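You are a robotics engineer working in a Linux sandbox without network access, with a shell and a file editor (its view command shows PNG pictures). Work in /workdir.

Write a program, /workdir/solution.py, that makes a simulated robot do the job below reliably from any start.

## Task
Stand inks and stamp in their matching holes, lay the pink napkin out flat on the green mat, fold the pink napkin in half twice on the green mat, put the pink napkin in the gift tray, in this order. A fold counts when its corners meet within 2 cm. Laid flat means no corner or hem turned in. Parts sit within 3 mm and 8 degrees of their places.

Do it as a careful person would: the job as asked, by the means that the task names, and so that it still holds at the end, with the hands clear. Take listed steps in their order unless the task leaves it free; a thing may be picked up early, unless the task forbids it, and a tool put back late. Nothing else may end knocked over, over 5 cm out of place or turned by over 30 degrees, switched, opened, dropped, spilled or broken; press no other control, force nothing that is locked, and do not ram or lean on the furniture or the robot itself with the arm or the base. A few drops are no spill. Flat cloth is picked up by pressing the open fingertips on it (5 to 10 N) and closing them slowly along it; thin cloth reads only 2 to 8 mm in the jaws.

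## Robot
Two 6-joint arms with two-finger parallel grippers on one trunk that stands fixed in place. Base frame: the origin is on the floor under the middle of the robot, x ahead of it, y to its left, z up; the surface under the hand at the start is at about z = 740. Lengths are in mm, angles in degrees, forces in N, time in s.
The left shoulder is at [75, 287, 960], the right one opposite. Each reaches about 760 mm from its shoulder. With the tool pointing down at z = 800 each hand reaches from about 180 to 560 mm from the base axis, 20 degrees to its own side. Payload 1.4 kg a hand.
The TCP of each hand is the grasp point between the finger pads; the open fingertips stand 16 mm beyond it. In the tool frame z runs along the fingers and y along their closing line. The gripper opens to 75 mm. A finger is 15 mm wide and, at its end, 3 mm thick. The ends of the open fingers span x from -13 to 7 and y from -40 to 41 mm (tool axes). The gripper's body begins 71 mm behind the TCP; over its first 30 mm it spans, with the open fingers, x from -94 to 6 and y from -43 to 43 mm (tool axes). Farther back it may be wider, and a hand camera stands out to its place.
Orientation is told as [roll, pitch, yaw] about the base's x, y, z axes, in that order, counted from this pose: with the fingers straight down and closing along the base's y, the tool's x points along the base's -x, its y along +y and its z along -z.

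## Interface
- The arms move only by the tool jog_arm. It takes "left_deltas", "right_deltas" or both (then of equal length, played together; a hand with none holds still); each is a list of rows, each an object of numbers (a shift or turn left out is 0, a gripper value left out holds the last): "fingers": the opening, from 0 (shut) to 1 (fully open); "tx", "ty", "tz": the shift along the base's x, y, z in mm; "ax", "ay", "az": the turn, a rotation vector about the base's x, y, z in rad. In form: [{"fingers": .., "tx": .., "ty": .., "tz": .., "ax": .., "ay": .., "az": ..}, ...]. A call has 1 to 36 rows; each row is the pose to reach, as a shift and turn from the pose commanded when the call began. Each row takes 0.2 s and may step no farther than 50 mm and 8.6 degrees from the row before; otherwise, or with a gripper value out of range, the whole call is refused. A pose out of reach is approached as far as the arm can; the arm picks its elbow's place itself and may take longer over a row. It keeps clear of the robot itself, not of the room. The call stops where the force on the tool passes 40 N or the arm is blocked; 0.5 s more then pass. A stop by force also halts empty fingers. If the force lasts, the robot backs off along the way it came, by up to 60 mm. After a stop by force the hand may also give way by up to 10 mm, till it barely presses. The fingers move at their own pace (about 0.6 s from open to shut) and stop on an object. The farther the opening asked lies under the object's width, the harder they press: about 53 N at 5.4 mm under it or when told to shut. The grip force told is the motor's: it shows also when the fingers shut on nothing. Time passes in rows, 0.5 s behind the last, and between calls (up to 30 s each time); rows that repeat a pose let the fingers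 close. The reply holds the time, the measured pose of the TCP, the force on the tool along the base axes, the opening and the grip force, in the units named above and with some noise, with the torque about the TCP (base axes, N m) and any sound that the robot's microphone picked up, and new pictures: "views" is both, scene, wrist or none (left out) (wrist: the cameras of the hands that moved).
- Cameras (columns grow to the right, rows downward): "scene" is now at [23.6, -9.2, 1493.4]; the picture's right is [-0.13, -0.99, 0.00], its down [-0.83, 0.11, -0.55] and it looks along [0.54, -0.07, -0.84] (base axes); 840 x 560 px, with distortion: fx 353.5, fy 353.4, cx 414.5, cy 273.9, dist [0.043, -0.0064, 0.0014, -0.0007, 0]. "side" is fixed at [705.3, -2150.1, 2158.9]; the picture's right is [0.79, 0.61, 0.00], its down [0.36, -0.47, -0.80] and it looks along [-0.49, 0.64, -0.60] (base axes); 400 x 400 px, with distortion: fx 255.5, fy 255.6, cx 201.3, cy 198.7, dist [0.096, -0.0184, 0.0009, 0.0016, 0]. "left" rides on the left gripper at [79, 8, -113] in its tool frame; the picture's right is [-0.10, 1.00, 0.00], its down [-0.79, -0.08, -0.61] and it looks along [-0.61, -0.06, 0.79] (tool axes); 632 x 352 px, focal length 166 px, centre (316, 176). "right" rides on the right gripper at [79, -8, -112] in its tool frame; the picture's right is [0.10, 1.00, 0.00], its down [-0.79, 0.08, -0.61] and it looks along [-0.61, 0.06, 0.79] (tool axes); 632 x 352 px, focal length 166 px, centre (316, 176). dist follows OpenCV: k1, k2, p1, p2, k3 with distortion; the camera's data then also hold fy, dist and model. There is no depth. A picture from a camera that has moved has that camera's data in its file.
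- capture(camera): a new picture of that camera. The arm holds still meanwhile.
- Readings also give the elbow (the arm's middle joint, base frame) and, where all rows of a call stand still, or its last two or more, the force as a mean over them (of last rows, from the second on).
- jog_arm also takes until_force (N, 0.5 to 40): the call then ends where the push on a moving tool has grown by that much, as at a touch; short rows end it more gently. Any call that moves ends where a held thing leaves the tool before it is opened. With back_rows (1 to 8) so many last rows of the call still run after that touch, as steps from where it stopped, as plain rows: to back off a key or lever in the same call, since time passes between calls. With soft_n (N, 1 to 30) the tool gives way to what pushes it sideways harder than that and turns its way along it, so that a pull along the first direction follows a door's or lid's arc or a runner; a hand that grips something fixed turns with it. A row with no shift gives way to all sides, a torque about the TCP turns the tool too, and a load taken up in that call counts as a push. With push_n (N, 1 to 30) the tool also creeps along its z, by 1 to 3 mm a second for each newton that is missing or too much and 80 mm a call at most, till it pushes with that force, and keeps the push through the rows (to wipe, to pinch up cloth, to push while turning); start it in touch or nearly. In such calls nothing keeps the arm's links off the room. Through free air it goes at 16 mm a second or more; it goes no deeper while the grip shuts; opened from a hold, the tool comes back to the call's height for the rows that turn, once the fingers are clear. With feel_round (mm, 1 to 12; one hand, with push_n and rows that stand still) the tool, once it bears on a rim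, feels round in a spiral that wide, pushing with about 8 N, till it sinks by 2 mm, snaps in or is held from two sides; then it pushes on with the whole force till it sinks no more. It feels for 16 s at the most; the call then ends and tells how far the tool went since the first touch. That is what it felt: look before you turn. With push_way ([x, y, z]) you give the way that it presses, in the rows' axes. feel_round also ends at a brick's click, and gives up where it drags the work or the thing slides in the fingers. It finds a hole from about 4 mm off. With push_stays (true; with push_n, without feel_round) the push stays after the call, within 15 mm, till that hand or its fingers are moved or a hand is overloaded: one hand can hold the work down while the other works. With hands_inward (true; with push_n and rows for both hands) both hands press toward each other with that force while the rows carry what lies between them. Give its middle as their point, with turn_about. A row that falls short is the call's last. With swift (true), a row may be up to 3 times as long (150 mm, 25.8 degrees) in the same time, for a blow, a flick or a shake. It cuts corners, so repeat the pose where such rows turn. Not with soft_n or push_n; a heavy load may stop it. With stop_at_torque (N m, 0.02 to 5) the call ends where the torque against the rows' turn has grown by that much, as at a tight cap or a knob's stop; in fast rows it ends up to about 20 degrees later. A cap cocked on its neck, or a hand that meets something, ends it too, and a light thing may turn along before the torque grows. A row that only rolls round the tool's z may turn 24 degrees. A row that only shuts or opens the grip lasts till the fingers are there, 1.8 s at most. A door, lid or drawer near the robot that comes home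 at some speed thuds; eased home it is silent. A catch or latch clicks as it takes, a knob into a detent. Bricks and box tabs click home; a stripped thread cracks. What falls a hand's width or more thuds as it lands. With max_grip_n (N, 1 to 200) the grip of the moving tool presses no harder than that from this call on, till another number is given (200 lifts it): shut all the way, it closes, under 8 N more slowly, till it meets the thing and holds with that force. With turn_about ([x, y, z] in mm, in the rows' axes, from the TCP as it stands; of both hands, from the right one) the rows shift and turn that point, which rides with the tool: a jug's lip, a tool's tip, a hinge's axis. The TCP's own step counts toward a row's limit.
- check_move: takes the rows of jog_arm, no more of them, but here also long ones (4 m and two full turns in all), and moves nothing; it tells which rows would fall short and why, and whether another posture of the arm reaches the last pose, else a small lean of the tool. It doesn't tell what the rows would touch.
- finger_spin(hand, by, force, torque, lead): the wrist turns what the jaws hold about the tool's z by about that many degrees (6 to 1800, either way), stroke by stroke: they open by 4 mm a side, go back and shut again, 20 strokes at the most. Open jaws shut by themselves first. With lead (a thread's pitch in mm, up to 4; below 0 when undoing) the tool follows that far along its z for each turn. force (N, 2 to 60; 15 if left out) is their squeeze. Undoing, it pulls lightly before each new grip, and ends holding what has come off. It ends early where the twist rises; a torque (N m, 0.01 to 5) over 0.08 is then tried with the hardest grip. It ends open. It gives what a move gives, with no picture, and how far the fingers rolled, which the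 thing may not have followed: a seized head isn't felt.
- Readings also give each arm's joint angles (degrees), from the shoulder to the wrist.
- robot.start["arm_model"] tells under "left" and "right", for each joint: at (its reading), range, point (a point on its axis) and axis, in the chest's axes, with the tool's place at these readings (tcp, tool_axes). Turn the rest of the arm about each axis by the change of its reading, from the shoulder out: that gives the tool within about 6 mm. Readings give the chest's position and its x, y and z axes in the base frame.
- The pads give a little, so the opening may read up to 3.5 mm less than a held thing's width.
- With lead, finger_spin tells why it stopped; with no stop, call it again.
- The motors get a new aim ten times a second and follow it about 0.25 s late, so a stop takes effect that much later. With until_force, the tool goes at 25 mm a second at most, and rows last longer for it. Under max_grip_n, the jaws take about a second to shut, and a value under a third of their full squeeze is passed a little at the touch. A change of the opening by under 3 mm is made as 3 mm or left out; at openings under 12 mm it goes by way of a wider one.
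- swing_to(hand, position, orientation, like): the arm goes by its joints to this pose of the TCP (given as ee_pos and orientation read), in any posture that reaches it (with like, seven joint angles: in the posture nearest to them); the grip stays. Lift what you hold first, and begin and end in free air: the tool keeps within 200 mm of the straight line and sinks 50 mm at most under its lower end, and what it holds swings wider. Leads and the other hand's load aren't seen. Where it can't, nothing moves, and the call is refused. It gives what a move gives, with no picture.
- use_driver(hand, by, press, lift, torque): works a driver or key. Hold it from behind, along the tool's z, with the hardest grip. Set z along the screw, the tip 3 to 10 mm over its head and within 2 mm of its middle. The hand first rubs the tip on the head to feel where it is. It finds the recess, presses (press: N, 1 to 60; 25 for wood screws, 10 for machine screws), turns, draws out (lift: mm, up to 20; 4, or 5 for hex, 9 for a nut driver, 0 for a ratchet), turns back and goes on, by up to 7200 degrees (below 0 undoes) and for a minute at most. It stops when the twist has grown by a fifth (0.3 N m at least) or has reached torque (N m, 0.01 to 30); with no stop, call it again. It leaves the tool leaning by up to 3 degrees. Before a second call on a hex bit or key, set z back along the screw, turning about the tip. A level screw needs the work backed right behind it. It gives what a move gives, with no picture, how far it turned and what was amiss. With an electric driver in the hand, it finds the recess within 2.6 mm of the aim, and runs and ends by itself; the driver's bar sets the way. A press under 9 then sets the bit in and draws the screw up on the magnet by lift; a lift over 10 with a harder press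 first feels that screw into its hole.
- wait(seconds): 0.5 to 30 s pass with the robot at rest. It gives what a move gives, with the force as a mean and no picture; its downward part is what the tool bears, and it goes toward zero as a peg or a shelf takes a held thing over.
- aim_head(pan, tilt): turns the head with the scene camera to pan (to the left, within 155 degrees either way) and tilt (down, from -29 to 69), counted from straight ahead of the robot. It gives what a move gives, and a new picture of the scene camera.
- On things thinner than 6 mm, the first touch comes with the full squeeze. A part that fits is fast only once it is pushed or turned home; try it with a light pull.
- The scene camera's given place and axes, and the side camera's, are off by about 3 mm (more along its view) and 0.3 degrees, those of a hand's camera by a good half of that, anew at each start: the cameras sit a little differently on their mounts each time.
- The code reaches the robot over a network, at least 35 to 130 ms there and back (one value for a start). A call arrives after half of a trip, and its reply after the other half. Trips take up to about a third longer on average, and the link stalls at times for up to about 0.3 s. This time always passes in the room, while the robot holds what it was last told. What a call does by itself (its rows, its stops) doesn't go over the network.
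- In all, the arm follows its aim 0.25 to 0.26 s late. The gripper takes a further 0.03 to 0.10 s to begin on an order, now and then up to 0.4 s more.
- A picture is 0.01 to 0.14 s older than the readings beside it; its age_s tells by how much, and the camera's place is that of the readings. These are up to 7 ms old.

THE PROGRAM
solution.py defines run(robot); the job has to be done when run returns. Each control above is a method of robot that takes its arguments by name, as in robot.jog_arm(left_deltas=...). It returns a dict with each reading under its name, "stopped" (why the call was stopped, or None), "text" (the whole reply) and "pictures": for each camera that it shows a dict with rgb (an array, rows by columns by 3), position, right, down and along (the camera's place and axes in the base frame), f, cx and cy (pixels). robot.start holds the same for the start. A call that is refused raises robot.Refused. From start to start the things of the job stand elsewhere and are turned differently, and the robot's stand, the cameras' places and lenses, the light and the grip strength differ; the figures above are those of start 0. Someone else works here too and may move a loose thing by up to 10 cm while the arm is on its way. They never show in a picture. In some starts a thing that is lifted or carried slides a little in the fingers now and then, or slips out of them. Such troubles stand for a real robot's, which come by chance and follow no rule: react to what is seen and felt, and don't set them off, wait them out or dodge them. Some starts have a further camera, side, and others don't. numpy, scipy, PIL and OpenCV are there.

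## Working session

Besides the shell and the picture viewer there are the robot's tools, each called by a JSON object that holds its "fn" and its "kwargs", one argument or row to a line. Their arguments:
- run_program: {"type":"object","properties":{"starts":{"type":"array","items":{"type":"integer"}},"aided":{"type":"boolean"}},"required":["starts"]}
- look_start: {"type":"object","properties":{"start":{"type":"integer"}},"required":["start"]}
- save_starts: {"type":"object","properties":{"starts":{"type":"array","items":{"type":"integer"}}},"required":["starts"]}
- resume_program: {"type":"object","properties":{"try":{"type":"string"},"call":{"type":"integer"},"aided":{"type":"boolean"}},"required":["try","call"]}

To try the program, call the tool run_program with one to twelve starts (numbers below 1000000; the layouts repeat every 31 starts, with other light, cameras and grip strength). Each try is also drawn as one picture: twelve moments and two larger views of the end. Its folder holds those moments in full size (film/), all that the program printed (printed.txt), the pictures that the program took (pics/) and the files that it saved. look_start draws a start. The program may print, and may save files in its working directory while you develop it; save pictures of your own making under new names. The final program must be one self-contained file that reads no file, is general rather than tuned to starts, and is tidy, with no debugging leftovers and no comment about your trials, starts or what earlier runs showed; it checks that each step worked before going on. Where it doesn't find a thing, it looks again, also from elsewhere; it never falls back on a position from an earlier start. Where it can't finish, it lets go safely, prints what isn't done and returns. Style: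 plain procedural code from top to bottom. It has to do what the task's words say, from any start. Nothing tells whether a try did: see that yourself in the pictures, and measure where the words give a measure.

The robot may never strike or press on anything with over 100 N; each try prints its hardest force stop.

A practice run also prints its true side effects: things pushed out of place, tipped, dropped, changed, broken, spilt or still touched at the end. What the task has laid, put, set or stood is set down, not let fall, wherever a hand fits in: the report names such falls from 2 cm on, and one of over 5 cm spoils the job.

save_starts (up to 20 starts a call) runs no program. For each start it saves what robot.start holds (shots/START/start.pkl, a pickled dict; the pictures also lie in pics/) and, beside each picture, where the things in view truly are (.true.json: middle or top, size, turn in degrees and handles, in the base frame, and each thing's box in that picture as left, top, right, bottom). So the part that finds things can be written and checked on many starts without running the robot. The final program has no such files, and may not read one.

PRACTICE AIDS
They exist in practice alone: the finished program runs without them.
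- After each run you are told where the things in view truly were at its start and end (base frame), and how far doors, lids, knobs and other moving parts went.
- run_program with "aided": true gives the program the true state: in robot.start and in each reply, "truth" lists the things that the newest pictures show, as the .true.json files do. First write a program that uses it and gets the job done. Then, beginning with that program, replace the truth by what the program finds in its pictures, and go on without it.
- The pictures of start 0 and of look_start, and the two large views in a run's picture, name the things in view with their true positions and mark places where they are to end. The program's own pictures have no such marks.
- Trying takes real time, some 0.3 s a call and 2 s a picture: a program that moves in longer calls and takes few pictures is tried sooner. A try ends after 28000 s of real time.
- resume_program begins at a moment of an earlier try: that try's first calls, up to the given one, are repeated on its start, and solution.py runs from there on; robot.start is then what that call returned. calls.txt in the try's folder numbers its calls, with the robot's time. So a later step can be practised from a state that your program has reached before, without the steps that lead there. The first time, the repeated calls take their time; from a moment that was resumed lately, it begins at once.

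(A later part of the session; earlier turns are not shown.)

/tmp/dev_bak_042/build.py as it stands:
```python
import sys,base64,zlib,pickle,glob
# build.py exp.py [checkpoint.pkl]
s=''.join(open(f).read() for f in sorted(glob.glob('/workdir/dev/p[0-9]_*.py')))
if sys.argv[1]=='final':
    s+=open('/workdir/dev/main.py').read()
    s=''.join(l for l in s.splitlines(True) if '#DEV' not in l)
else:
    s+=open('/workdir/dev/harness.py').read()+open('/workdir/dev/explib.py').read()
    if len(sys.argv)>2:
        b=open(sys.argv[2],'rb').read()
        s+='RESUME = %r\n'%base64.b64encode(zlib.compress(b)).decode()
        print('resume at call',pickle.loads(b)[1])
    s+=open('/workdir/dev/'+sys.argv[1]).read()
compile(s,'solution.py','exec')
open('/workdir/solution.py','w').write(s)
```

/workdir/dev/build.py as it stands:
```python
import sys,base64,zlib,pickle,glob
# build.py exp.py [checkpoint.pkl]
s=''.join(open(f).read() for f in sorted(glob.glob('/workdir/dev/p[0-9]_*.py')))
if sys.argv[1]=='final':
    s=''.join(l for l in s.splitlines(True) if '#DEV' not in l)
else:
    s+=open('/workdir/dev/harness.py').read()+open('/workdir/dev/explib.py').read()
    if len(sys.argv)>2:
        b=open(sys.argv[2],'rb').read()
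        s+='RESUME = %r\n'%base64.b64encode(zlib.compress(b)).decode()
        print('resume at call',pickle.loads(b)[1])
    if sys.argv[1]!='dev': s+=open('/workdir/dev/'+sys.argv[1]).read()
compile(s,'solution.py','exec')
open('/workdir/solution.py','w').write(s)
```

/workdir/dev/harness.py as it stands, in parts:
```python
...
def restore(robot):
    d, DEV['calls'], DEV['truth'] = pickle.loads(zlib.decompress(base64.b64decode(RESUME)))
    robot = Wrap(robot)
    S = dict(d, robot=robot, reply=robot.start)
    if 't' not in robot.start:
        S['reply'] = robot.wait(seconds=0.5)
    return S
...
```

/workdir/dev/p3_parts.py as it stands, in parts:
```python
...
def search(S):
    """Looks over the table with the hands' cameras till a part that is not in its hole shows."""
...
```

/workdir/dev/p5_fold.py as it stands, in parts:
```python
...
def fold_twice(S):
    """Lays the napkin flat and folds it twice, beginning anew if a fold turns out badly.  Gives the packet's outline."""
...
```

```bash
cd /workdir; cat > dev/exp47.py <<'E'
def run(robot):
    S=restore(robot)
    fold_twice(S)
E
python3 dev/build.py exp47.py; R=runs/053_start0; timeout 250 python3 dev/mock.py $R/ck_flat465.pkl $R/p419_head_open.pkl $R/p437_head_spread.pkl $R/p465_head_pull.pkl $R/p484_head_fold1.pkl runs/069_start2/p455_head_fold2.pkl $R/p437_head_spread.pkl $R/p465_head_pull.pkl $R/p484_head_fold1.pkl runs/068_start2/p459_head_fold2.pkl 2>&1 | cut -c1-150 | grep -v "open 0" | head -60; python3 dev/build.py dev
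```

```text
[466 0s r0] RESULT pull [310 309 313 310 438 440] edge 21 area 0.767 rough inf
[466 0s r0] spread 1.0 [356.7 -34.4   0. ] 125.92940642562698
[482 26s r0] pinch [('l', [418, 34, 5, 3]), ('r', [440, -217, 5, 3])] [[[-15, 15], [-20, 0]], [[-2, 8], [-6, -3]], [[-1, 2], [-2, 0]]] [1.5, 1.5]
[483 29s r0] before brush [[670, 104, 743], [361, 118, 748], [349, -195, 746], [659, -206, 743]]
[491 47s r0] RESULT spread [310 309 313 310 438 440] edge 42 area 0.977 rough 8.2
[491 47s r0] pull 1 [491.2 -41.8  -0. ] [546.7 -30.4   0. ] {'left': (array([620.3,  70.5]), np.int64(-25), 30), 'right': (array([ 609.3, -166.4]), np
[500 65s r0] pulled [array([-23.6,   8.6,   0. ]), array([-22.4,  -5.4,   0. ])]
[503 71s r1] RESULT pull [310 309 313 310 438 440] edge 17 area 1.005 rough 6.2
[503 71s r1] checkpoint flat503
[503 71s r1] fold once [380.  -18.4   0. ] 137.21876488340965 [[154.0, -156.0, -159.0, 151.0], [154.0, 160.0, -154.0, -156.0]] [1. 6. 4. 1.]
[511 87s r1] centred left 132.5 132.5
[512 87s r1] centred right 132.5 132.5
[529 112s r1] pinch [('l', [514, 93, -92, 3]), ('r', [506, -181, 88, 3])] [[[-6, -23], [-4, 26]], [[1, -7], [1, 8]], [[1, -3], [1, 3]], [[0, 5], [-2, 
[532 118s r1] hanging [[288.0, -21.0, -33.0, 277.0], [124.0, 138.0, -175.0, -186.0]] [1. 6. 4. 1.] [1.5, 1.5]
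[538 130s r1] JUDGE fold1 [309 310 313 310 438 440] rect [159 319] area 221 sides [153 312 156 318] [[288, -21, -33, 277], [124, 138, -175, -186]] [1 
[538 130s r1] checkpoint folded538
[538 130s r1] fold again [400.  -33.4 -20. ] 56 {'left': 3, 'right': 3} start [[160, 170, -143, -150], [-251, 58, 66, -244]] [1 6 4 1]
[545 140s r1] centred left 132.5 132.5
[559 160s r1] pinch [('l', [379, -51, -1, 3])] [[[-11, 20]], [[-3, 6]], [[-3, 0]]] [1.5]
[559 160s r1] pinched [[0, 0, 0, 0], [0, 0, 0, 0]] [1 6 4 1] [1.5, 26.0]
[561 162s r1] pulled [[0, 0, 0, 0], [0, 0, 0, 0]] [1 6 4 1] [1.5, 26.0]
[564 167s r1] rolled [[0, 0, 0, 0], [0, 0, 0, 0]] [1 6 4 1] [1.5, 26.0]
[573 180s r1] taken, end 132.5 [[0, 0, 0, 0], [0, 0, 0, 0]] [1 6 4 1] [1.5, 1.5]
[578 187s r1] JUDGE fold2 [309 310 313 310 438 440] rect [156 274] area 201 sides [154 264 148 275] [[288, -21, -33, 277], [124, 138, -175, -186]] [1 
[578 187s r1] checkpoint folded578
[578 187s r1] spread -1.0 [660.  -30.4   3.1] 98.02529768167979
[594 214s r1] pinch [('l', [445, 25, 1, 3]), ('r', [450, -171, 1, 3])] [[[-16, 14], [-19, -7]], [[-3, 7], [-5, -4]], [[-1, 1], [-2, -2]]] [1.5, 1.5]
[595 217s r1] before brush [[670, 104, 743], [361, 118, 748], [349, -195, 746], [659, -206, 743]]
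[603 236s r2] RESULT fold2 [310 309 313 310 438 440] edge 42 area 0.977 rough 8.2
[603 236s r2] spread -1.0 [660.  -30.4   3.1] 119.01175524709922
[622 278s r2] pinch [('l', [634, 69, -5, 33]), ('r', [617, -168, -5, 21])] [[[-50, 10], [-42, -10]], [[-59, 18], [-43, -12]], [[-49, 17], [-33, -13]],
[623 281s r2] before brush [[670, 104, 743], [361, 118, 748], [349, -195, 746], [659, -206, 743]]
[631 301s r2] RESULT spread [310 309 313 310 438 440] edge 17 area 1.005 rough 6.2
[631 301s r2] checkpoint flat631
[631 301s r2] fold once [380.  -18.4   0. ] 137.21876488340965 [[154.0, -156.0, -159.0, 151.0], [154.0, 160.0, -154.0, -156.0]] [1. 6. 4. 1.]
[639 316s r2] centred left 132.5 132.5
[640 317s r2] centred right 132.5 132.5
[657 342s r2] pinch [('l', [514, 93, -92, 3]), ('r', [506, -181, 88, 3])] [[[-6, -23], [-4, 26]], [[1, -7], [1, 8]], [[1, -3], [1, 3]], [[0, 5], [-2, 
[660 348s r2] hanging [[288.0, -21.0, -33.0, 277.0], [124.0, 138.0, -175.0, -186.0]] [1. 6. 4. 1.] [1.5, 1.5]
[666 360s r3] JUDGE fold1 [309 310 313 310 438 440] rect [159 319] area 221 sides [153 312 156 318] [[288, -21, -33, 277], [124, 138, -175, -186]] [1 
[666 360s r3] checkpoint folded666
[666 360s r3] fold again [400.  -33.4 -20. ] 56 {'left': 3, 'right': 3} start [[160, 170, -143, -150], [-251, 58, 66, -244]] [1 6 4 1]
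[673 369s r3] centred left 132.5 132.5
[687 389s r3] pinch [('l', [379, -51, -1, 3])] [[[-11, 20]], [[-3, 6]], [[-3, 0]]] [1.5]
[687 389s r3] pinched [[0, 0, 0, 0], [0, 0, 0, 0]] [1 6 4 1] [1.5, 26.0]
[689 392s r3] pulled [[0, 0, 0, 0], [0, 0, 0, 0]] [1 6 4 1] [1.5, 26.0]
[692 396s r3] rolled [[0, 0, 0, 0], [0, 0, 0, 0]] [1 6 4 1] [1.5, 26.0]
[701 409s r3] taken, end 132.5 [[0, 0, 0, 0], [0, 0, 0, 0]] [1 6 4 1] [1.5, 1.5]
[706 417s r3] JUDGE fold2 [309 310 313 310 438 440] rect [156 166] area 156 sides [158 156 160 153] [[288, -21, -33, 277], [124, 138, -175, -186]] [1 
[706 417s r3] checkpoint folded706
[707 417s r3] RESULT fold2 [310 309 313 310 438 440] edge 177 area 0.254 rough inf
[725 443s r4] pinch [('r', [354, -79, 40, 3])] [[[-19, 5]], [[-6, 0]], [[-2, -3]], [[2, 0]]] [1.5]
[729 455s r4] kite [ 445.  -293.4    1.6] 344.633194860756
[729 455s r4] shoulder [ 459.6 -150.8] 140 -41 93 25 88
[729 455s r4] shoulder [503.5 -79.1] 206 -93 226 19 62
[729 455s r4] shoulder [535.4 -27.5] 253 -131 84 26 5
[729 455s r4] shoulder [322.9 -82. ] 225 87 87 20 22
[747 488s r4] pinch [('l', [498, -38, -34, 18])] [[[-40, -2]], [[-53, 4]], [[-41, 3]], [[-46, 2]]] [1.5]
[747 488s r4] lay [640.  -78.4   3.1] 129.37948621810585
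[770 520s r4] shoulder [ 459.6 -150.8] 204 64 93 25 48
```

{"fn": "run_program", "kwargs": {
  "starts": [0,1,3,4,5,8,9,12,16,17,18,19],
  "aided": true
}}

```text
start 0: the program ran to its end; ended at 1843 s after 1023 calls; force stops 0; side effects: none; picture: runs/070_start0/film.png
truly, at the start (base frame, mm): gift tray middle [485.0, 254.0, 754.0], turned 125.0 degrees; blue ink bottle middle [426.0, -380.0, 769.0], turned -170.0 degrees; red ink bottle middle [383.0, -316.0, 769.0], turned 7.0 degrees; yellow ink bottle middle [519.0, -343.0, 769.0], turned 130.0 degrees; green ink bottle middle [367.0, -524.0, 769.0], turned 126.0 degrees; snowflake stamp middle [317.0, -191.0, 767.0], turned -138.0 degrees; pink napkin middle [664.0, -273.0, 758.0], its own corners [[612.0, -191.0, 744.0], [620.0, -289.0, 741.0], [736.0, -416.0, 741.0], [676.0, -217.0, 756.0]], 24% lying open; green mat top [525.0, -50.0, 742.0], turned -90.0 degrees; gift tray top [459.0, 236.0, 745.0], turned 125.0 degrees; green album page middle [446.0, -565.0, 755.0], turned -87.0 degrees; purple album page middle [532.0, -565.0, 755.0], turned -88.0 degrees; ribbed drying rest middle [535.0, -565.0, 746.0], turned -90.0 degrees
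truly, at the end (base frame, mm): gift tray middle [465.0, 301.0, 754.0], turned 120.0 degrees; blue ink bottle middle [598.0, 287.0, 773.0], turned -78.0 degrees; red ink bottle middle [578.0, 320.0, 773.0], turned 42.0 degrees; yellow ink bottle middle [558.0, 354.0, 773.0], turned 170.0 degrees; green ink bottle middle [538.0, 387.0, 773.0], turned -161.0 degrees; snowflake stamp middle [518.0, 423.0, 771.0], turned -102.0 degrees; pink napkin middle [586.0, -63.0, 748.0], its own corners [[534.0, 5.0, 759.0], [553.0, 125.0, 743.0], [428.0, -116.0, 753.0], [636.0, -247.0, 743.0]], 53% lying open; green mat top [525.0, -50.0, 742.0], turned -90.0 degrees; gift tray top [438.0, 286.0, 745.0], turned 120.0 degrees; red album page middle [618.0, -565.0, 755.0], turned -91.0 degrees; purple album page middle [532.0, -565.0, 755.0], turned -88.0 degrees; ribbed drying rest middle [535.0, -565.0, 746.0], turned -90.0 degrees; green album page middle [446.0, -565.0, 755.0], turned -87.0 degrees; teal album page middle [618.0, -703.0, 755.0], turned -93.0 degrees
3900): DEV['limit'] = 1e9; raise TimeoutError('dev limit')
                                                                             ^^^^^^^^^^^^^^^^^^^^^^^^^^^^^^^
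TimeoutError: dev limit

Not done: laying the napkin flat; folding it twice; putting it in the tray; leaving the tray in its place

start 1: the program ran to its end; ended at 1825 s after 1072 calls; force stops 2, the hardest at 46 N; side effects: kit napkin is still touched; picture: runs/070_start1/film.png
truly, at the start (base frame, mm): gift tray middle [519.0, 330.0, 754.0], turned -34.0 degrees; blue ink bottle middle [284.0, -362.0, 769.0], turned 91.0 degrees; red ink bottle middle [367.0, -340.0, 769.0], turned -122.0 degrees; yellow ink bottle middle [296.0, -278.0, 769.0], turned 63.0 degrees; green ink bottle middle [357.0, -425.0, 769.0], turned 3.0 degrees; snowflake stamp middle [275.0, -224.0, 767.0], turned -166.0 degrees; pink napkin middle [514.0, -218.0, 758.0], its own corners [[489.0, -134.0, 744.0], [484.0, -225.0, 741.0], [539.0, -379.0, 741.0], [571.0, -147.0, 743.0]], 28% lying open; green mat top [425.0, 0.0, 742.0], turned -90.0 degrees; gift tray top [537.0, 356.0, 745.0], turned -34.0 degrees; green album page middle [346.0, -515.0, 755.0], turned -87.0 degrees; purple album page middle [432.0, -515.0, 755.0], turned -88.0 degrees; ribbed drying rest middle [435.0, -515.0, 746.0], turned -90.0 degrees; red album page middle [518.0, -515.0, 755.0], turned -91.0 degrees
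truly, at the end (base frame, mm): gift tray middle [506.0, 355.0, 754.0], turned -68.0 degrees; blue ink bottle middle [378.0, 390.0, 773.0], turned 146.0 degrees; red ink bottle middle [392.0, 354.0, 774.0], turned -81.0 degrees; yellow ink bottle middle [407.0, 318.0, 774.0], turned 97.0 degrees; green ink bottle middle [422.0, 282.0, 774.0], turned 73.0 degrees; snowflake stamp middle [437.0, 243.0, 773.0], turned -132.0 degrees; pink napkin middle [273.0, -43.0, 1112.0], its own corners [[329.0, -173.0, 1136.0], [256.0, -47.0, 980.0], [261.0, 151.0, 1096.0], [260.0, -85.0, 1038.0]], 16% lying open; green mat top [425.0, 0.0, 742.0], turned -90.0 degrees; gift tray top [535.0, 367.0, 745.0], turned -68.0 degrees
is now the measured one
stopped: stopped in row 8 (left hand): the force on the tool passed its limit at 42 N (the readings are from after the stop); the commanded pose is now the measured one
Not done: laying the napkin flat; folding it twice; putting it in the tray; leaving the tray in its place

start 3: the program ran to its end; ended at 2072 s after 1166 calls; force stops 1, the hardest at 40 N; side effects: none; picture: runs/070_start3/film.png
truly, at the start (base frame, mm): gift tray middle [474.0, 189.0, 755.0], turned -77.0 degrees; blue ink bottle middle [432.0, -309.0, 769.0], turned -1.0 degrees; red ink bottle middle [343.0, -348.0, 769.0], turned -65.0 degrees; yellow ink bottle middle [521.0, -435.0, 769.0], turned 25.0 degrees; green ink bottle middle [272.0, -208.0, 769.0], turned -44.0 degrees; snowflake stamp middle [342.0, -461.0, 767.0], turned -3.0 degrees; pink napkin middle [615.0, -313.0, 757.0], its own corners [[602.0, -212.0, 744.0], [616.0, -328.0, 746.0], [668.0, -441.0, 741.0], [701.0, -274.0, 741.0]], 25% lying open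; green mat top [475.0, -50.0, 742.0], turned -90.0 degrees; gift tray top [504.0, 196.0, 746.0], turned -77.0 degrees; green album page middle [396.0, -565.0, 755.0], turned -87.0 degrees; purple album page middle [482.0, -565.0, 755.0], turned -88.0 degrees
truly, at the end (base frame, mm): gift tray middle [462.0, 335.0, 753.0], turned -79.0 degrees; blue ink bottle middle [344.0, 394.0, 773.0], turned 162.0 degrees; red ink bottle middle [351.0, 355.0, 773.0], turned -27.0 degrees; yellow ink bottle middle [359.0, 317.0, 773.0], turned 70.0 degrees; green ink bottle middle [366.0, 278.0, 773.0], turned -45.0 degrees; snowflake stamp middle [374.0, 239.0, 771.0], turned 91.0 degrees; pink napkin middle [471.0, -28.0, 744.0], its own corners [[628.0, -182.0, 750.0], [618.0, 110.0, 756.0], [318.0, 132.0, 753.0], [342.0, -156.0, 743.0]], 97% lying open; green mat top [475.0, -50.0, 742.0], turned -90.0 degrees; gift tray top [493.0, 341.0, 744.0], turned -79.0 degrees; green album page middle [396.0, -565.0, 755.0], turned -87.0 degrees
int64(0), 3), 'right': (array([ 377.1, -149.5]), np.int64(0), 3)}
[1164 2067s r3301] pulled [array([16.8, -6.6,  2.3]), array([14.6,  3.9,  3.2])]
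Trouble: the napkin does not come to lie flat
Not done: laying the napkin flat; folding it twice; putting it in the tray; leaving the tray in its place

start 4: the program ran to its end; ended at 1856 s after 1055 calls; force stops 0; side effects: none; picture: runs/070_start4/film.png
truly, at the start (base frame, mm): gift tray middle [388.0, 236.0, 754.0], turned -106.0 degrees; blue ink bottle middle [435.0, -433.0, 769.0], turned 65.0 degrees; red ink bottle middle [354.0, -455.0, 769.0], turned -106.0 degrees; yellow ink bottle middle [290.0, -471.0, 769.0], turned -139.0 degrees; green ink bottle middle [312.0, -333.0, 769.0], turned 13.0 degrees; snowflake stamp middle [221.0, -222.0, 767.0], turned -95.0 degrees; pink napkin middle [548.0, -344.0, 757.0], its own corners [[505.0, -264.0, 743.0], [503.0, -348.0, 741.0], [618.0, -449.0, 741.0], [654.0, -279.0, 741.0]], 30% lying open; green mat top [425.0, -100.0, 742.0], turned -90.0 degrees; gift tray top [418.0, 228.0, 745.0], turned -106.0 degrees
truly, at the end (base frame, mm): gift tray middle [359.0, 266.0, 753.0], turned -107.0 degrees; blue ink bottle middle [282.0, 374.0, 773.0], turned -172.0 degrees; red ink bottle middle [269.0, 337.0, 773.0], turned -51.0 degrees; yellow ink bottle middle [258.0, 300.0, 773.0], turned -78.0 degrees; green ink bottle middle [248.0, 262.0, 773.0], turned -178.0 degrees; snowflake stamp middle [235.0, 223.0, 771.0], turned -122.0 degrees; pink napkin middle [405.0, -134.0, 745.0], its own corners [[546.0, -296.0, 743.0], [533.0, -11.0, 743.0], [256.0, 31.0, 748.0], [264.0, -273.0, 743.0]], 94% lying open; green mat top [425.0, -100.0, 742.0], turned -90.0 degrees; gift tray top [389.0, 257.0, 744.0], turned -107.0 degrees; green album page middle [346.0, -615.0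, 755.0], turned -87.0 degrees
3900): DEV['limit'] = 1e9; raise TimeoutError('dev limit')
                                                                             ^^^^^^^^^^^^^^^^^^^^^^^^^^^^^^^
TimeoutError: dev limit

Not done: laying the napkin flat; folding it twice; putting it in the tray; leaving the tray in its place

start 5: the program ran to its end; ended at 1856 s after 1064 calls; force stops 0; side effects: kit napkin is still touched; picture: runs/070_start5/film.png
truly, at the start (base frame, mm): gift tray middle [440.0, 441.0, 754.0], turned -171.0 degrees; blue ink bottle middle [275.0, -201.0, 769.0], turned -77.0 degrees; red ink bottle middle [406.0, -221.0, 769.0], turned -121.0 degrees; yellow ink bottle middle [370.0, -312.0, 769.0], turned 100.0 degrees; green ink bottle middle [299.0, -318.0, 769.0], turned 144.0 degrees; snowflake stamp middle [328.0, -230.0, 767.0], turned -169.0 degrees; pink napkin middle [574.0, -107.0, 759.0], its own corners [[539.0, -14.0, 743.0], [517.0, -111.0, 741.0], [622.0, -247.0, 741.0], [688.0, -46.0, 741.0]], 35% lying open; green mat top [425.0, 100.0, 742.0], turned -90.0 degrees; gift tray top [445.0, 410.0, 745.0], turned -171.0 degrees; green album page middle [346.0, -415.0, 755.0], turned -87.0 degrees; purple album page middle [432.0, -415.0, 755.0], turned -88.0 degrees; ribbed drying rest middle [435.0, -415.0, 746.0], turned -90.0 degrees; red album page middle [518.0, -415.0, 755.0], turned -91.0 degrees
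truly, at the end (base frame, mm): gift tray middle [432.0, 435.0, 754.0], turned -169.0 degrees; blue ink bottle middle [492.0, 554.0, 773.0], turned 52.0 degrees; red ink bottle middle [454.0, 547.0, 773.0], turned -9.0 degrees; yellow ink bottle middle [415.0, 540.0, 773.0], turned -141.0 degrees; green ink bottle middle [377.0, 533.0, 773.0], turned -102.0 degrees; snowflake stamp middle [337.0, 525.0, 771.0], turned -75.0 degrees; pink napkin middle [287.0, -409.0, 996.0], its own corners [[219.0, -367.0, 1010.0], [300.0, -398.0, 852.0], [321.0, -382.0, 836.0], [270.0, -383.0, 1018.0]], 11% lying open; green mat top [425.0, 100.0, 742.0], turned -90.0 degrees; gift tray top [438.0, 404.0, 745.0], turned -169.0 degrees; green album page middle [346.0, -415.0, 755.0], turned -87.0 degrees; purple album page middle [432.0, -415.0, 755.0], turned -88.0 degrees; white album page middle [346.0, -553.0, 755.0], turned -89.0 degrees; ribbed drying rest middle [435.0, -415.0, 746.0], turned -90.0 degrees; album front cover middle [436.0, -553.0, 756.0], turned -92.0 degrees; ribbed drying rest middle [435.0, -553.0, 746.0], turned -90.0 degrees
3900): DEV['limit'] = 1e9; raise TimeoutError('dev limit')
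                                                                             ^^^^^^^^^^^^^^^^^^^^^^^^^^^^^^^
TimeoutError: dev limit

Not done: laying the napkin flat; folding it twice; putting it in the tray; leaving the tray in its place

start 8: the program ran to its end; ended at 1916 s after 1184 calls; force stops 0; side effects: kit napkin is still touched; picture: runs/070_start8/film.png
truly, at the start (base frame, mm): gift tray middle [521.0, 309.0, 755.0], turned 25.0 degrees; blue ink bottle middle [523.0, -349.0, 769.0], turned 76.0 degrees; red ink bottle middle [274.0, -296.0, 769.0], turned 121.0 degrees; yellow ink bottle middle [411.0, -350.0, 769.0], turned -147.0 degrees; green ink bottle middle [257.0, -187.0, 769.0], turned 107.0 degrees; snowflake stamp middle [377.0, -240.0, 767.0], turned 41.0 degrees; pink napkin middle [551.0, -159.0, 757.0], its own corners [[526.0, -67.0, 744.0], [514.0, -161.0, 741.0], [577.0, -300.0, 741.0], [653.0, -97.0, 743.0]], 33% lying open; green mat top [475.0, 50.0, 742.0], turned -90.0 degrees; gift tray top [508.0, 337.0, 745.0], turned 25.0 degrees; green album page middle [396.0, -465.0, 755.0], turned -87.0 degrees; purple album page middle [482.0, -465.0, 755.0], turned -88.0 degrees; ribbed drying rest middle [485.0, -465.0, 746.0], turned -90.0 degrees
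truly, at the end (base frame, mm): gift tray middle [518.0, 393.0, 754.0], turned 11.0 degrees; blue ink bottle middle [460.0, 274.0, 775.0], turned 134.0 degrees; red ink bottle middle [498.0, 281.0, 775.0], turned -138.0 degrees; yellow ink bottle middle [537.0, 289.0, 775.0], turned -34.0 degrees; green ink bottle middle [575.0, 296.0, 775.0], turned 164.0 degrees; snowflake stamp middle [616.0, 304.0, 773.0], turned 109.0 degrees; pink napkin middle [258.0, -399.0, 1001.0], its own corners [[319.0, -422.0, 894.0], [284.0, -422.0, 950.0], [217.0, -390.0, 908.0], [282.0, -377.0, 877.0]], 12% lying open; green mat top [475.0, 50.0, 742.0], turned -90.0 degrees; gift tray top [513.0, 424.0, 745.0], turned 11.0 degrees; green album page middle [396.0, -465.0, 755.0], turned -87.0 degrees; purple album page middle [482.0, -465.0, 755.0], turned -88.0 degrees; white album page middle [396.0, -603.0, 755.0], turned -89.0 degrees; ribbed drying rest middle [485.0, -465.0, 746.0], turned -90.0 degrees
3900): DEV['limit'] = 1e9; raise TimeoutError('dev limit')
                                                                             ^^^^^^^^^^^^^^^^^^^^^^^^^^^^^^^
TimeoutError: dev limit

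Not done: laying the napkin flat; folding it twice; putting it in the tray; leaving the tray in its place

start 9: the program ran to its end; ended at 1907 s after 1105 calls; force stops 2, the hardest at 40 N; side effects: none; picture: runs/070_start9/film.png
truly, at the start (base frame, mm): gift tray middle [460.0, 289.0, 754.0], turned 151.0 degrees; blue ink bottle middle [371.0, -315.0, 769.0], turned -159.0 degrees; red ink bottle middle [319.0, -334.0, 769.0], turned 6.0 degrees; yellow ink bottle middle [401.0, -419.0, 769.0], turned -99.0 degrees; green ink bottle middle [227.0, -267.0, 769.0], turned 31.0 degrees; snowflake stamp middle [251.0, -456.0, 767.0], turned 11.0 degrees; pink napkin middle [528.0, -196.0, 758.0], its own corners [[497.0, -117.0, 744.0], [505.0, -222.0, 741.0], [606.0, -317.0, 741.0], [547.0, -148.0, 768.0]], 20% lying open; green mat top [425.0, 0.0, 742.0], turned -90.0 degrees; gift tray top [445.0, 261.0, 746.0], turned 151.0 degrees; green album page middle [346.0, -515.0, 755.0], turned -87.0 degrees
truly, at the end (base frame, mm): gift tray middle [461.0, 287.0, 755.0], turned 151.0 degrees; blue ink bottle middle [582.0, 342.0, 773.0], turned -56.0 degrees; red ink bottle middle [548.0, 361.0, 773.0], turned 86.0 degrees; yellow ink bottle middle [514.0, 380.0, 773.0], turned -7.0 degrees; green ink bottle middle [480.0, 399.0, 773.0], turned 145.0 degrees; snowflake stamp middle [444.0, 418.0, 771.0], turned 120.0 degrees; pink napkin middle [438.0, 266.0, 750.0], its own corners [[473.0, 174.0, 762.0], [470.0, 163.0, 749.0], [480.0, 168.0, 760.0], [473.0, 171.0, 756.0]], 27% lying open; green mat top [425.0, 0.0, 742.0], turned -90.0 degrees; gift tray top [446.0, 260.0, 746.0], turned 151.0 degrees; green album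 page middle [346.0, -515.0, 755.0], turned -87.0 degrees; purple album page middle [432.0, -515.0, 755.0], turned -88.0 degrees; ribbed drying rest middle [435.0, -515.0, 746.0], turned -90.0 degrees
home open 0.27 top 764.0 [[473, 174, 762], [470, 163, 749], [480, 168, 760], [473, 171, 756]] 
[1105 1907s r3674] JUDGE home [17  8 15  6  9 11] rect [165 167] area 161 sides [166 165 156 162] [[87, 96, 94, 90], [90, 84, 95, 89]] [20  7 18 14]
[1105 1907s r3674] in tray 8.0 9.763137817382812
Done.

start 12: the program ran to its end; ended at 1847 s after 1027 calls; force stops 0; side effects: kit napkin is still touched; picture: runs/070_start12/film.png
truly, at the start (base frame, mm): gift tray middle [527.0, 440.0, 753.0], turned 86.0 degrees; blue ink bottle middle [292.0, -225.0, 769.0], turned 163.0 degrees; red ink bottle middle [413.0, -246.0, 769.0], turned 160.0 degrees; yellow ink bottle middle [461.0, -322.0, 769.0], turned -49.0 degrees; green ink bottle middle [351.0, -220.0, 769.0], turned -1.0 degrees; snowflake stamp middle [395.0, -333.0, 767.0], turned 3.0 degrees; pink napkin middle [587.0, -209.0, 758.0], its own corners [[543.0, -123.0, 744.0], [531.0, -212.0, 741.0], [647.0, -341.0, 741.0], [688.0, -144.0, 741.0]], 31% lying open; green mat top [475.0, 50.0, 742.0], turned -90.0 degrees; gift tray top [496.0, 443.0, 744.0], turned 86.0 degrees; green album page middle [396.0, -465.0, 755.0], turned -87.0 degrees; purple album page middle [482.0, -465.0, 755.0], turned -88.0 degrees
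truly, at the end (base frame, mm): gift tray middle [542.0, 434.0, 753.0], turned 82.0 degrees; blue ink bottle middle [637.0, 340.0, 773.0], turned -75.0 degrees; red ink bottle middle [642.0, 379.0, 773.0], turned -73.0 degrees; yellow ink bottle middle [648.0, 418.0, 773.0], turned 93.0 degrees; green ink bottle middle [653.0, 457.0, 773.0], turned 127.0 degrees; snowflake stamp middle [658.0, 498.0, 771.0], turned 125.0 degrees; pink napkin middle [281.0, -413.0, 915.0], its own corners [[233.0, -462.0, 835.0], [337.0, -414.0, 741.0], [220.0, -411.0, 875.0], [251.0, -393.0, 1132.0]], 14% lying open; green mat top [475.0, 50.0, 742.0], turned -90.0 degrees; gift tray top [511.0, 438.0, 744.0], turned 82.0 degrees; green album page middle [396.0, -465.0, 755.0], turned -87.0 degrees; purple album page middle [482.0, -465.0, 755.0], turned -88.0 degrees; white album page middle [396.0, -603.0, 755.0], turned -89.0 degrees; ribbed drying rest middle [485.0, -465.0, 746.0], turned -90.0 degrees
3900): DEV['limit'] = 1e9; raise TimeoutError('dev limit')
                                                                             ^^^^^^^^^^^^^^^^^^^^^^^^^^^^^^^
TimeoutError: dev limit

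Not done: laying the napkin flat; folding it twice; putting it in the tray; leaving the tray in its place

start 16: the program ran to its end; ended at 2157 s after 1179 calls; force stops 3, the hardest at 46 N; side effects: kit napkin is still touched; picture: runs/070_start16/film.png
truly, at the start (base frame, mm): gift tray middle [562.0, 263.0, 755.0], turned -112.0 degrees; blue ink bottle middle [468.0, -217.0, 769.0], turned -6.0 degrees; red ink bottle middle [319.0, -198.0, 769.0], turned 97.0 degrees; yellow ink bottle middle [367.0, -384.0, 769.0], turned 146.0 degrees; green ink bottle middle [473.0, -301.0, 769.0], turned 11.0 degrees; snowflake stamp middle [387.0, -248.0, 767.0], turned 132.0 degrees; pink napkin middle [651.0, -212.0, 758.0], its own corners [[600.0, -136.0, 744.0], [611.0, -222.0, 741.0], [736.0, -324.0, 741.0], [669.0, -125.0, 743.0]], 28% lying open; green mat top [525.0, 50.0, 742.0], turned -90.0 degrees; gift tray top [590.0, 251.0, 746.0], turned -112.0 degrees; green album page middle [446.0, -465.0, 755.0], turned -87.0 degrees
truly, at the end (base frame, mm): gift tray middle [552.0, 394.0, 754.0], turned -113.0 degrees; blue ink bottle middle [485.0, 508.0, 773.0], turned 79.0 degrees; red ink bottle middle [470.0, 473.0, 773.0], turned -135.0 degrees; yellow ink bottle middle [455.0, 436.0, 773.0], turned 167.0 degrees; green ink bottle middle [440.0, 400.0, 773.0], turned 24.0 degrees; snowflake stamp middle [425.0, 363.0, 771.0], turned -160.0 degrees; pink napkin middle [330.0, 10.0, 1027.0], its own corners [[298.0, -154.0, 1129.0], [314.0, -96.0, 859.0], [395.0, 152.0, 917.0], [315.0, 110.0, 1140.0]], 12% lying open; green mat top [525.0, 50.0, 742.0], turned -90.0 degrees; gift tray top [581.0, 382.0, 745.0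], turned -113.0 degrees
s now the measured one
stopped: stopped in row 7 (right hand): the force on the tool passed its limit at 46 N (the readings are from after the stop); the commanded pose is now the measured one
Not done: laying the napkin flat; folding it twice; putting it in the tray; leaving the tray in its place

start 17: the program ran to its end; ended at 1785 s after 973 calls; force stops 3, the hardest at 47 N; side effects: kit napkin is still touched; picture: runs/070_start17/film.png
truly, at the start (base frame, mm): gift tray middle [360.0, 354.0, 754.0], turned 74.0 degrees; blue ink bottle middle [416.0, -317.0, 769.0], turned 24.0 degrees; red ink bottle middle [287.0, -275.0, 769.0], turned -175.0 degrees; yellow ink bottle middle [198.0, -262.0, 769.0], turned -62.0 degrees; green ink bottle middle [308.0, -216.0, 769.0], turned -18.0 degrees; snowflake stamp middle [274.0, -349.0, 767.0], turned -69.0 degrees; pink napkin middle [477.0, -186.0, 760.0], its own corners [[443.0, -105.0, 743.0], [466.0, -221.0, 741.0], [538.0, -314.0, 741.0], [525.0, -116.0, 759.0]], 21% lying open; green mat top [375.0, 50.0, 742.0], turned -90.0 degrees; gift tray top [330.0, 362.0, 745.0], turned 74.0 degrees; green album page middle [296.0, -465.0, 755.0], turned -87.0 degrees; purple album page middle [382.0, -465.0, 755.0], turned -88.0 degrees; ribbed drying rest middle [385.0, -465.0, 746.0], turned -90.0 degrees; red album page middle [468.0, -465.0, 755.0], turned -91.0 degrees
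truly, at the end (base frame, mm): gift tray middle [349.0, 365.0, 754.0], turned 75.0 degrees; blue ink bottle middle [431.0, 259.0, 775.0], turned 44.0 degrees; red ink bottle middle [441.0, 297.0, 775.0], turned -160.0 degrees; yellow ink bottle middle [451.0, 335.0, 774.0], turned 50.0 degrees; green ink bottle middle [461.0, 372.0, 774.0], turned 122.0 degrees; snowflake stamp middle [472.0, 412.0, 771.0], turned 50.0 degrees; pink napkin middle [325.0, -60.0, 999.0], its own corners [[289.0, 86.0, 1096.0], [297.0, -159.0, 1088.0], [290.0, -213.0, 876.0], [334.0, 63.0, 833.0]], 14% lying open; green mat top [375.0, 50.0, 742.0], turned -90.0 degrees; gift tray top [319.0, 373.0, 745.0], turned 75.0 degrees
is now the measured one
stopped: stopped in row 7 (left hand): the force on the tool passed its limit at 46 N (the readings are from after the stop); the commanded pose is now the measured one
Not done: laying the napkin flat; folding it twice; putting it in the tray; leaving the tray in its place

start 18: the program ran to its end; ended at 1877 s after 1089 calls; force stops 0; side effects: none; picture: runs/070_start18/film.png
truly, at the start (base frame, mm): gift tray middle [414.0, 238.0, 753.0], turned -85.0 degrees; blue ink bottle middle [351.0, -394.0, 769.0], turned 84.0 degrees; red ink bottle middle [293.0, -500.0, 769.0], turned -126.0 degrees; yellow ink bottle middle [293.0, -363.0, 769.0], turned -129.0 degrees; green ink bottle middle [440.0, -512.0, 769.0], turned 107.0 degrees; snowflake stamp middle [221.0, -224.0, 767.0], turned -135.0 degrees; pink napkin middle [551.0, -295.0, 757.0], its own corners [[529.0, -204.0, 743.0], [494.0, -288.0, 743.0], [553.0, -454.0, 741.0], [651.0, -252.0, 741.0]], 29% lying open; green mat top [425.0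, -100.0, 742.0], turned -90.0 degrees; gift tray top [445.0, 241.0, 744.0], turned -85.0 degrees; green album page middle [346.0, -615.0, 755.0], turned -87.0 degrees; white album page middle [346.0, -753.0, 755.0], turned -89.0 degrees; purple album page middle [432.0, -615.0, 755.0], turned -88.0 degrees; ribbed drying rest middle [435.0, -615.0, 746.0], turned -90.0 degrees; album front cover middle [436.0, -753.0, 756.0], turned -92.0 degrees; ribbed drying rest middle [435.0, -753.0, 746.0], turned -90.0 degrees; red album page middle [518.0, -615.0, 755.0], turned -91.0 degrees
truly, at the end (base frame, mm): gift tray middle [389.0, 269.0, 753.0], turned -113.0 degrees; blue ink bottle middle [321.0, 384.0, 773.0], turned -130.0 degrees; red ink bottle middle [306.0, 348.0, 773.0], turned 44.0 degrees; yellow ink bottle middle [292.0, 312.0, 773.0], turned 23.0 degrees; green ink bottle middle [277.0, 276.0, 773.0], turned 136.0 degrees; snowflake stamp middle [261.0, 237.0, 771.0], turned -56.0 degrees; pink napkin middle [531.0, -67.0, 745.0], its own corners [[369.0, -203.0, 743.0], [631.0, -198.0, 758.0], [611.0, 27.0, 760.0], [410.0, 95.0, 750.0]], 82% lying open; green mat top [425.0, -100.0, 742.0], turned -90.0 degrees; gift tray top [417.0, 257.0, 744.0], turned -113.0 degrees; green album page middle [346.0, -615.0, 755.0], turned -87.0 degrees
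3900): DEV['limit'] = 1e9; raise TimeoutError('dev limit')
                                                                             ^^^^^^^^^^^^^^^^^^^^^^^^^^^^^^^
TimeoutError: dev limit

Not done: laying the napkin flat; folding it twice; putting it in the tray; leaving the tray in its place

start 19: the program ran to its end; ended at 2135 s after 1211 calls; force stops 3, the hardest at 40 N; side effects: kit blue on the floor; picture: runs/070_start19/film.png
truly, at the start (base frame, mm): gift tray middle [450.0, 241.0, 754.0], turned 33.0 degrees; blue ink bottle middle [349.0, -399.0, 769.0], turned -121.0 degrees; red ink bottle middle [221.0, -220.0, 770.0], turned -146.0 degrees; yellow ink bottle middle [380.0, -307.0, 769.0], turned -82.0 degrees; green ink bottle middle [284.0, -402.0, 769.0], turned -113.0 degrees; snowflake stamp middle [258.0, -344.0, 767.0], turned -121.0 degrees; pink napkin middle [587.0, -311.0, 758.0], its own corners [[580.0, -218.0, 743.0], [535.0, -298.0, 741.0], [593.0, -438.0, 741.0], [650.0, -275.0, 743.0]], 26% lying open; green mat top [425.0, -50.0, 742.0], turned -90.0 degrees; gift tray top [433.0, 267.0, 745.0], turned 33.0 degrees; green album page middle [346.0, -565.0, 755.0], turned -87.0 degrees; purple album page middle [432.0, -565.0, 755.0], turned -88.0 degrees; ribbed drying rest middle [435.0, -565.0, 746.0], turned -90.0 degrees; red album page middle [518.0, -565.0, 755.0], turned -91.0 degrees
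truly, at the end (base frame, mm): gift tray middle [436.0, 319.0, 753.0], turned 90.0 degrees; red ink bottle middle [543.0, 279.0, 773.0], turned -49.0 degrees; yellow ink bottle middle [543.0, 318.0, 773.0], turned 96.0 degrees; green ink bottle middle [543.0, 357.0, 773.0], turned 92.0 degrees; snowflake stamp middle [542.0, 398.0, 771.0], turned 73.0 degrees; pink napkin middle [438.0, -42.0, 745.0], its own corners [[585.0, 103.0, 760.0], [566.0, -187.0, 754.0], [306.0, -207.0, 745.0], [284.0, 107.0, 746.0]], 91% lying open; green mat top [425.0, -50.0, 742.0], turned -90.0 degrees; gift tray top [405.0, 319.0, 744.0], turned 90.0 degrees; green album page middle [346.0, -565.0, 755.0], turned -87.0 degrees; purple album page middle [432.0, -565.0, 755.0], turned -88.0 degrees
3900): DEV['limit'] = 1e9; raise TimeoutError('dev limit')
                                                                             ^^^^^^^^^^^^^^^^^^^^^^^^^^^^^^^
TimeoutError: dev limit

Not done: laying the napkin flat; folding it twice; putting it in the tray; leaving the tray in its place
```

```bash
cd /workdir; cat > dev/sumr.py <<'E'
import sys,glob,re
run=sys.argv[1]
for d in sorted(glob.glob('/workdir/runs/%s_start*'%run),key=lambda s:int(s.split('start')[1])):
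    out=[]
    for l in open(d+'/printed.txt'):
        m=re.match(r'\[(\d+) (\d+)s r(\d+)\] (.*)',l)
        if not m:
            if l.startswith('stopped'): out.append('STOP')
            elif l.startswith(('Trouble','Done')): out.append(l.strip()[:30])
            continue
        c,t,r,x=m.groups()
        if x.startswith('checkpoint parts'): out.append('parts@r%s'%r)
        elif x.startswith(('SETBACK','PARTS')): out.append(x[:22])
        elif x.startswith('RESULT'):
            tag=x.split()[1];a,ro=re.search(r'area (\S+) rough (\S+)',x).groups()
            out.append(tag[0]+(str(round(float(ro))) if ro!='inf' else '.%d'%(100*float(a))))
        elif x.startswith('JUDGE'):
            g=sorted(map(int,re.search(r'\[([ \d]+)\]',x).group(1).split()));tag=x.split()[1]
            out.append('<%s %d %s r%s>'%(tag,g[1] if tag=='fold1' else g[-1],'x'.join(re.search(r'rect \[([ \d]+)\]',x).group(1).split()),r))
    print(d.split('start')[1]+':',' '.join(out))
E
python3 dev/sumr.py 070
```

```text
0: parts@r472 N.25 o.30 o.66 STOP o.68 o.67 o.63 STOP o38 s8 p6 <fold1 28 159x320 r1950> <fold2 255 163x264 r2072> f22 s5 <fold1 14 159x320 r2383> <fold2 249 165x263 r2504> f.43 o.45 o.28 o.64
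1: parts@r506 N.27 o.28 o.34 STOP o.40 o.36 STOP o.36 STOP o.63 o.79 s22 p12 p14 s15 p12 p12 p11 s13 p11 p12 p11 s12 p12 p11 p11 o.71 o.70 STOP STOP
3: parts@r482 N.24 o.78 s4 <fold1 3 159x318 r909> STOP <fold2 44 159x164 r1121> f.24 o32 s22 p19 p18 STOP s19 p18 p18 STOP STOP s19 p18 p18 STOP s23 p24 p19 o18 s20 p18 p16 STOP s19 p17 p15 s17 p16 p15 s15 p16 p16 STOP o15 s15 p16 p15 s16 p15 p15 s17 p14 p15 s16 p16 p15 o16 s16 p15 p15 STOP s16 Trouble: the napkin does not c
4: parts@r498 N.28 o35 STOP STOP s9 p6 <fold1 8 158x319 r1171> <fold2 112 137x159 r1349> f.16 o.47 s.47 s8 p5 <fold1 6 161x318 r1960> <fold2 32 120x159 r2117> f.15 STOP o22 s16 p18 p11 p8 <fold1 294 309x318 r2701> f26 s10 p8 <fold1 22 162x318 r2922> <fold2 282 166x280 r3044> f.42 o.39 o.68 STOP s18
5: SETBACK brown parts@r521 N.33 o.68 s26 p22 p21 STOP s24 p28 p28 s20 p21 p19 STOP STOP s21 p15 p8 <fold1 8 160x317 r1599> <fold2 102 153x162 r1807> f.23 o.33 o.33 o.79 STOP STOP s.77 s.76 o.39 STOP o33 s40 s14 p7 <fold1 9 161x317 r3380> <fold2 98 143x155 r3686> f.18
8: parts@r522 N.33 STOP o.33 o26 s33 s51 STOP STOP o.71 o.70 STOP s11 p12 p10 p12 s12 p12 p11 p11 s15 p9 p9 <fold1 13 160x319 r2013> <fold2 243 167x255 r2143> f.25 o.22 o.28 o.43 STOP o.18 o42 s24 p31 p29 s30 p5 <fold1 26 158x318 r3600> <fold2 45 167x177 r3841> f.27 STOP STOP
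9: parts@r477 N.20 o.24 STOP o.24 STOP o.70 o.41 STOP o.43 o.43 STOP o.75 o.78 s13 p10 p8 <fold1 22 159x321 r2100> <fold2 108 164x166 r2286> f.26 o.78 s8 p6 <fold1 295 301x321 r2866> f25 s8 p7 STOP <fold1 296 301x321 r3046> f25 s8 p8 p7 <fold1 9 160x317 r3300> <fold2 17 159x163 r3524> <tray 17 164x167 r3640> <home 17 165x167 r3674> Done.
12: parts@r513 N.29 o50 STOP s7 p6 STOP <fold1 307 315x320 r956> f25 s7 p5 <fold1 8 159x319 r1165> <fold2 33 166x169 r1352> f.26 o.41 o.77 s33 STOP s25 p11 p12 p10 s5 <fold1 15 161x318 r2566> <fold2 210 197x253 r2760> f.34 STOP o.28 o47 STOP s10 p4 <fold1 18 156x320 r3649> <fold2 36 160x163 r3866> f.24
16: parts@r464 N.28 o.20 o32 s6 p5 <fold1 310 309x318 r1131> f24 s14 p6 <fold1 6 161x320 r1352> <fold2 98 129x147 r1566> f.14 o62 s25 p21 p20 s18 p20 p21 s21 p20 p20 s22 p19 p19 o51 s19 p18 p18 s22 p18 p17 STOP s23 p17 p18 STOP s18 p18 p18 STOP o.79 s46 STOP STOP
17: parts@r522 N.22 o.56 o.56 STOP STOP o.59 o42 s40 s46 o.66 STOP o.66 STOP STOP o50 s.22 o.60 o27 s52 s53 o24 STOP STOP
18: SETBACK brown parts@r477 N.28 o.29 o.45 STOP o.45 STOP o.77 o.78 o.52 o.52 STOP o.55 STOP STOP s9 p9 p8 <fold1 9 162x319 r2039> <fold2 263 172x286 r2202> f.36 STOP o.60 o.60 o.75 STOP STOP o.47 STOP o44 STOP s47
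19: STOP SETBACK blue SETBACK blue SETBACK blue SETBACK blue SETBACK blue SETBACK blue SETBACK blue SETBACK blue PARTS FAILED not in th parts@r575 N.27 o.26 STOP STOP STOP STOP o.33 o.33 STOP STOP o.62 o.68 s17 p16 p14 s10 p6 <fold1 5 161x318 r2553> <fold2 78 184x184 r2756> f.28 o44 STOP s46 s10 p8 p8 <fold1 289 310x320 r3307> f28 STOP s6 <fold1 293 307x321 r3478> f31 s7 p11 p9 p9 <fold1 286 310x319 r3723> f34 s7 p6 STOP
```

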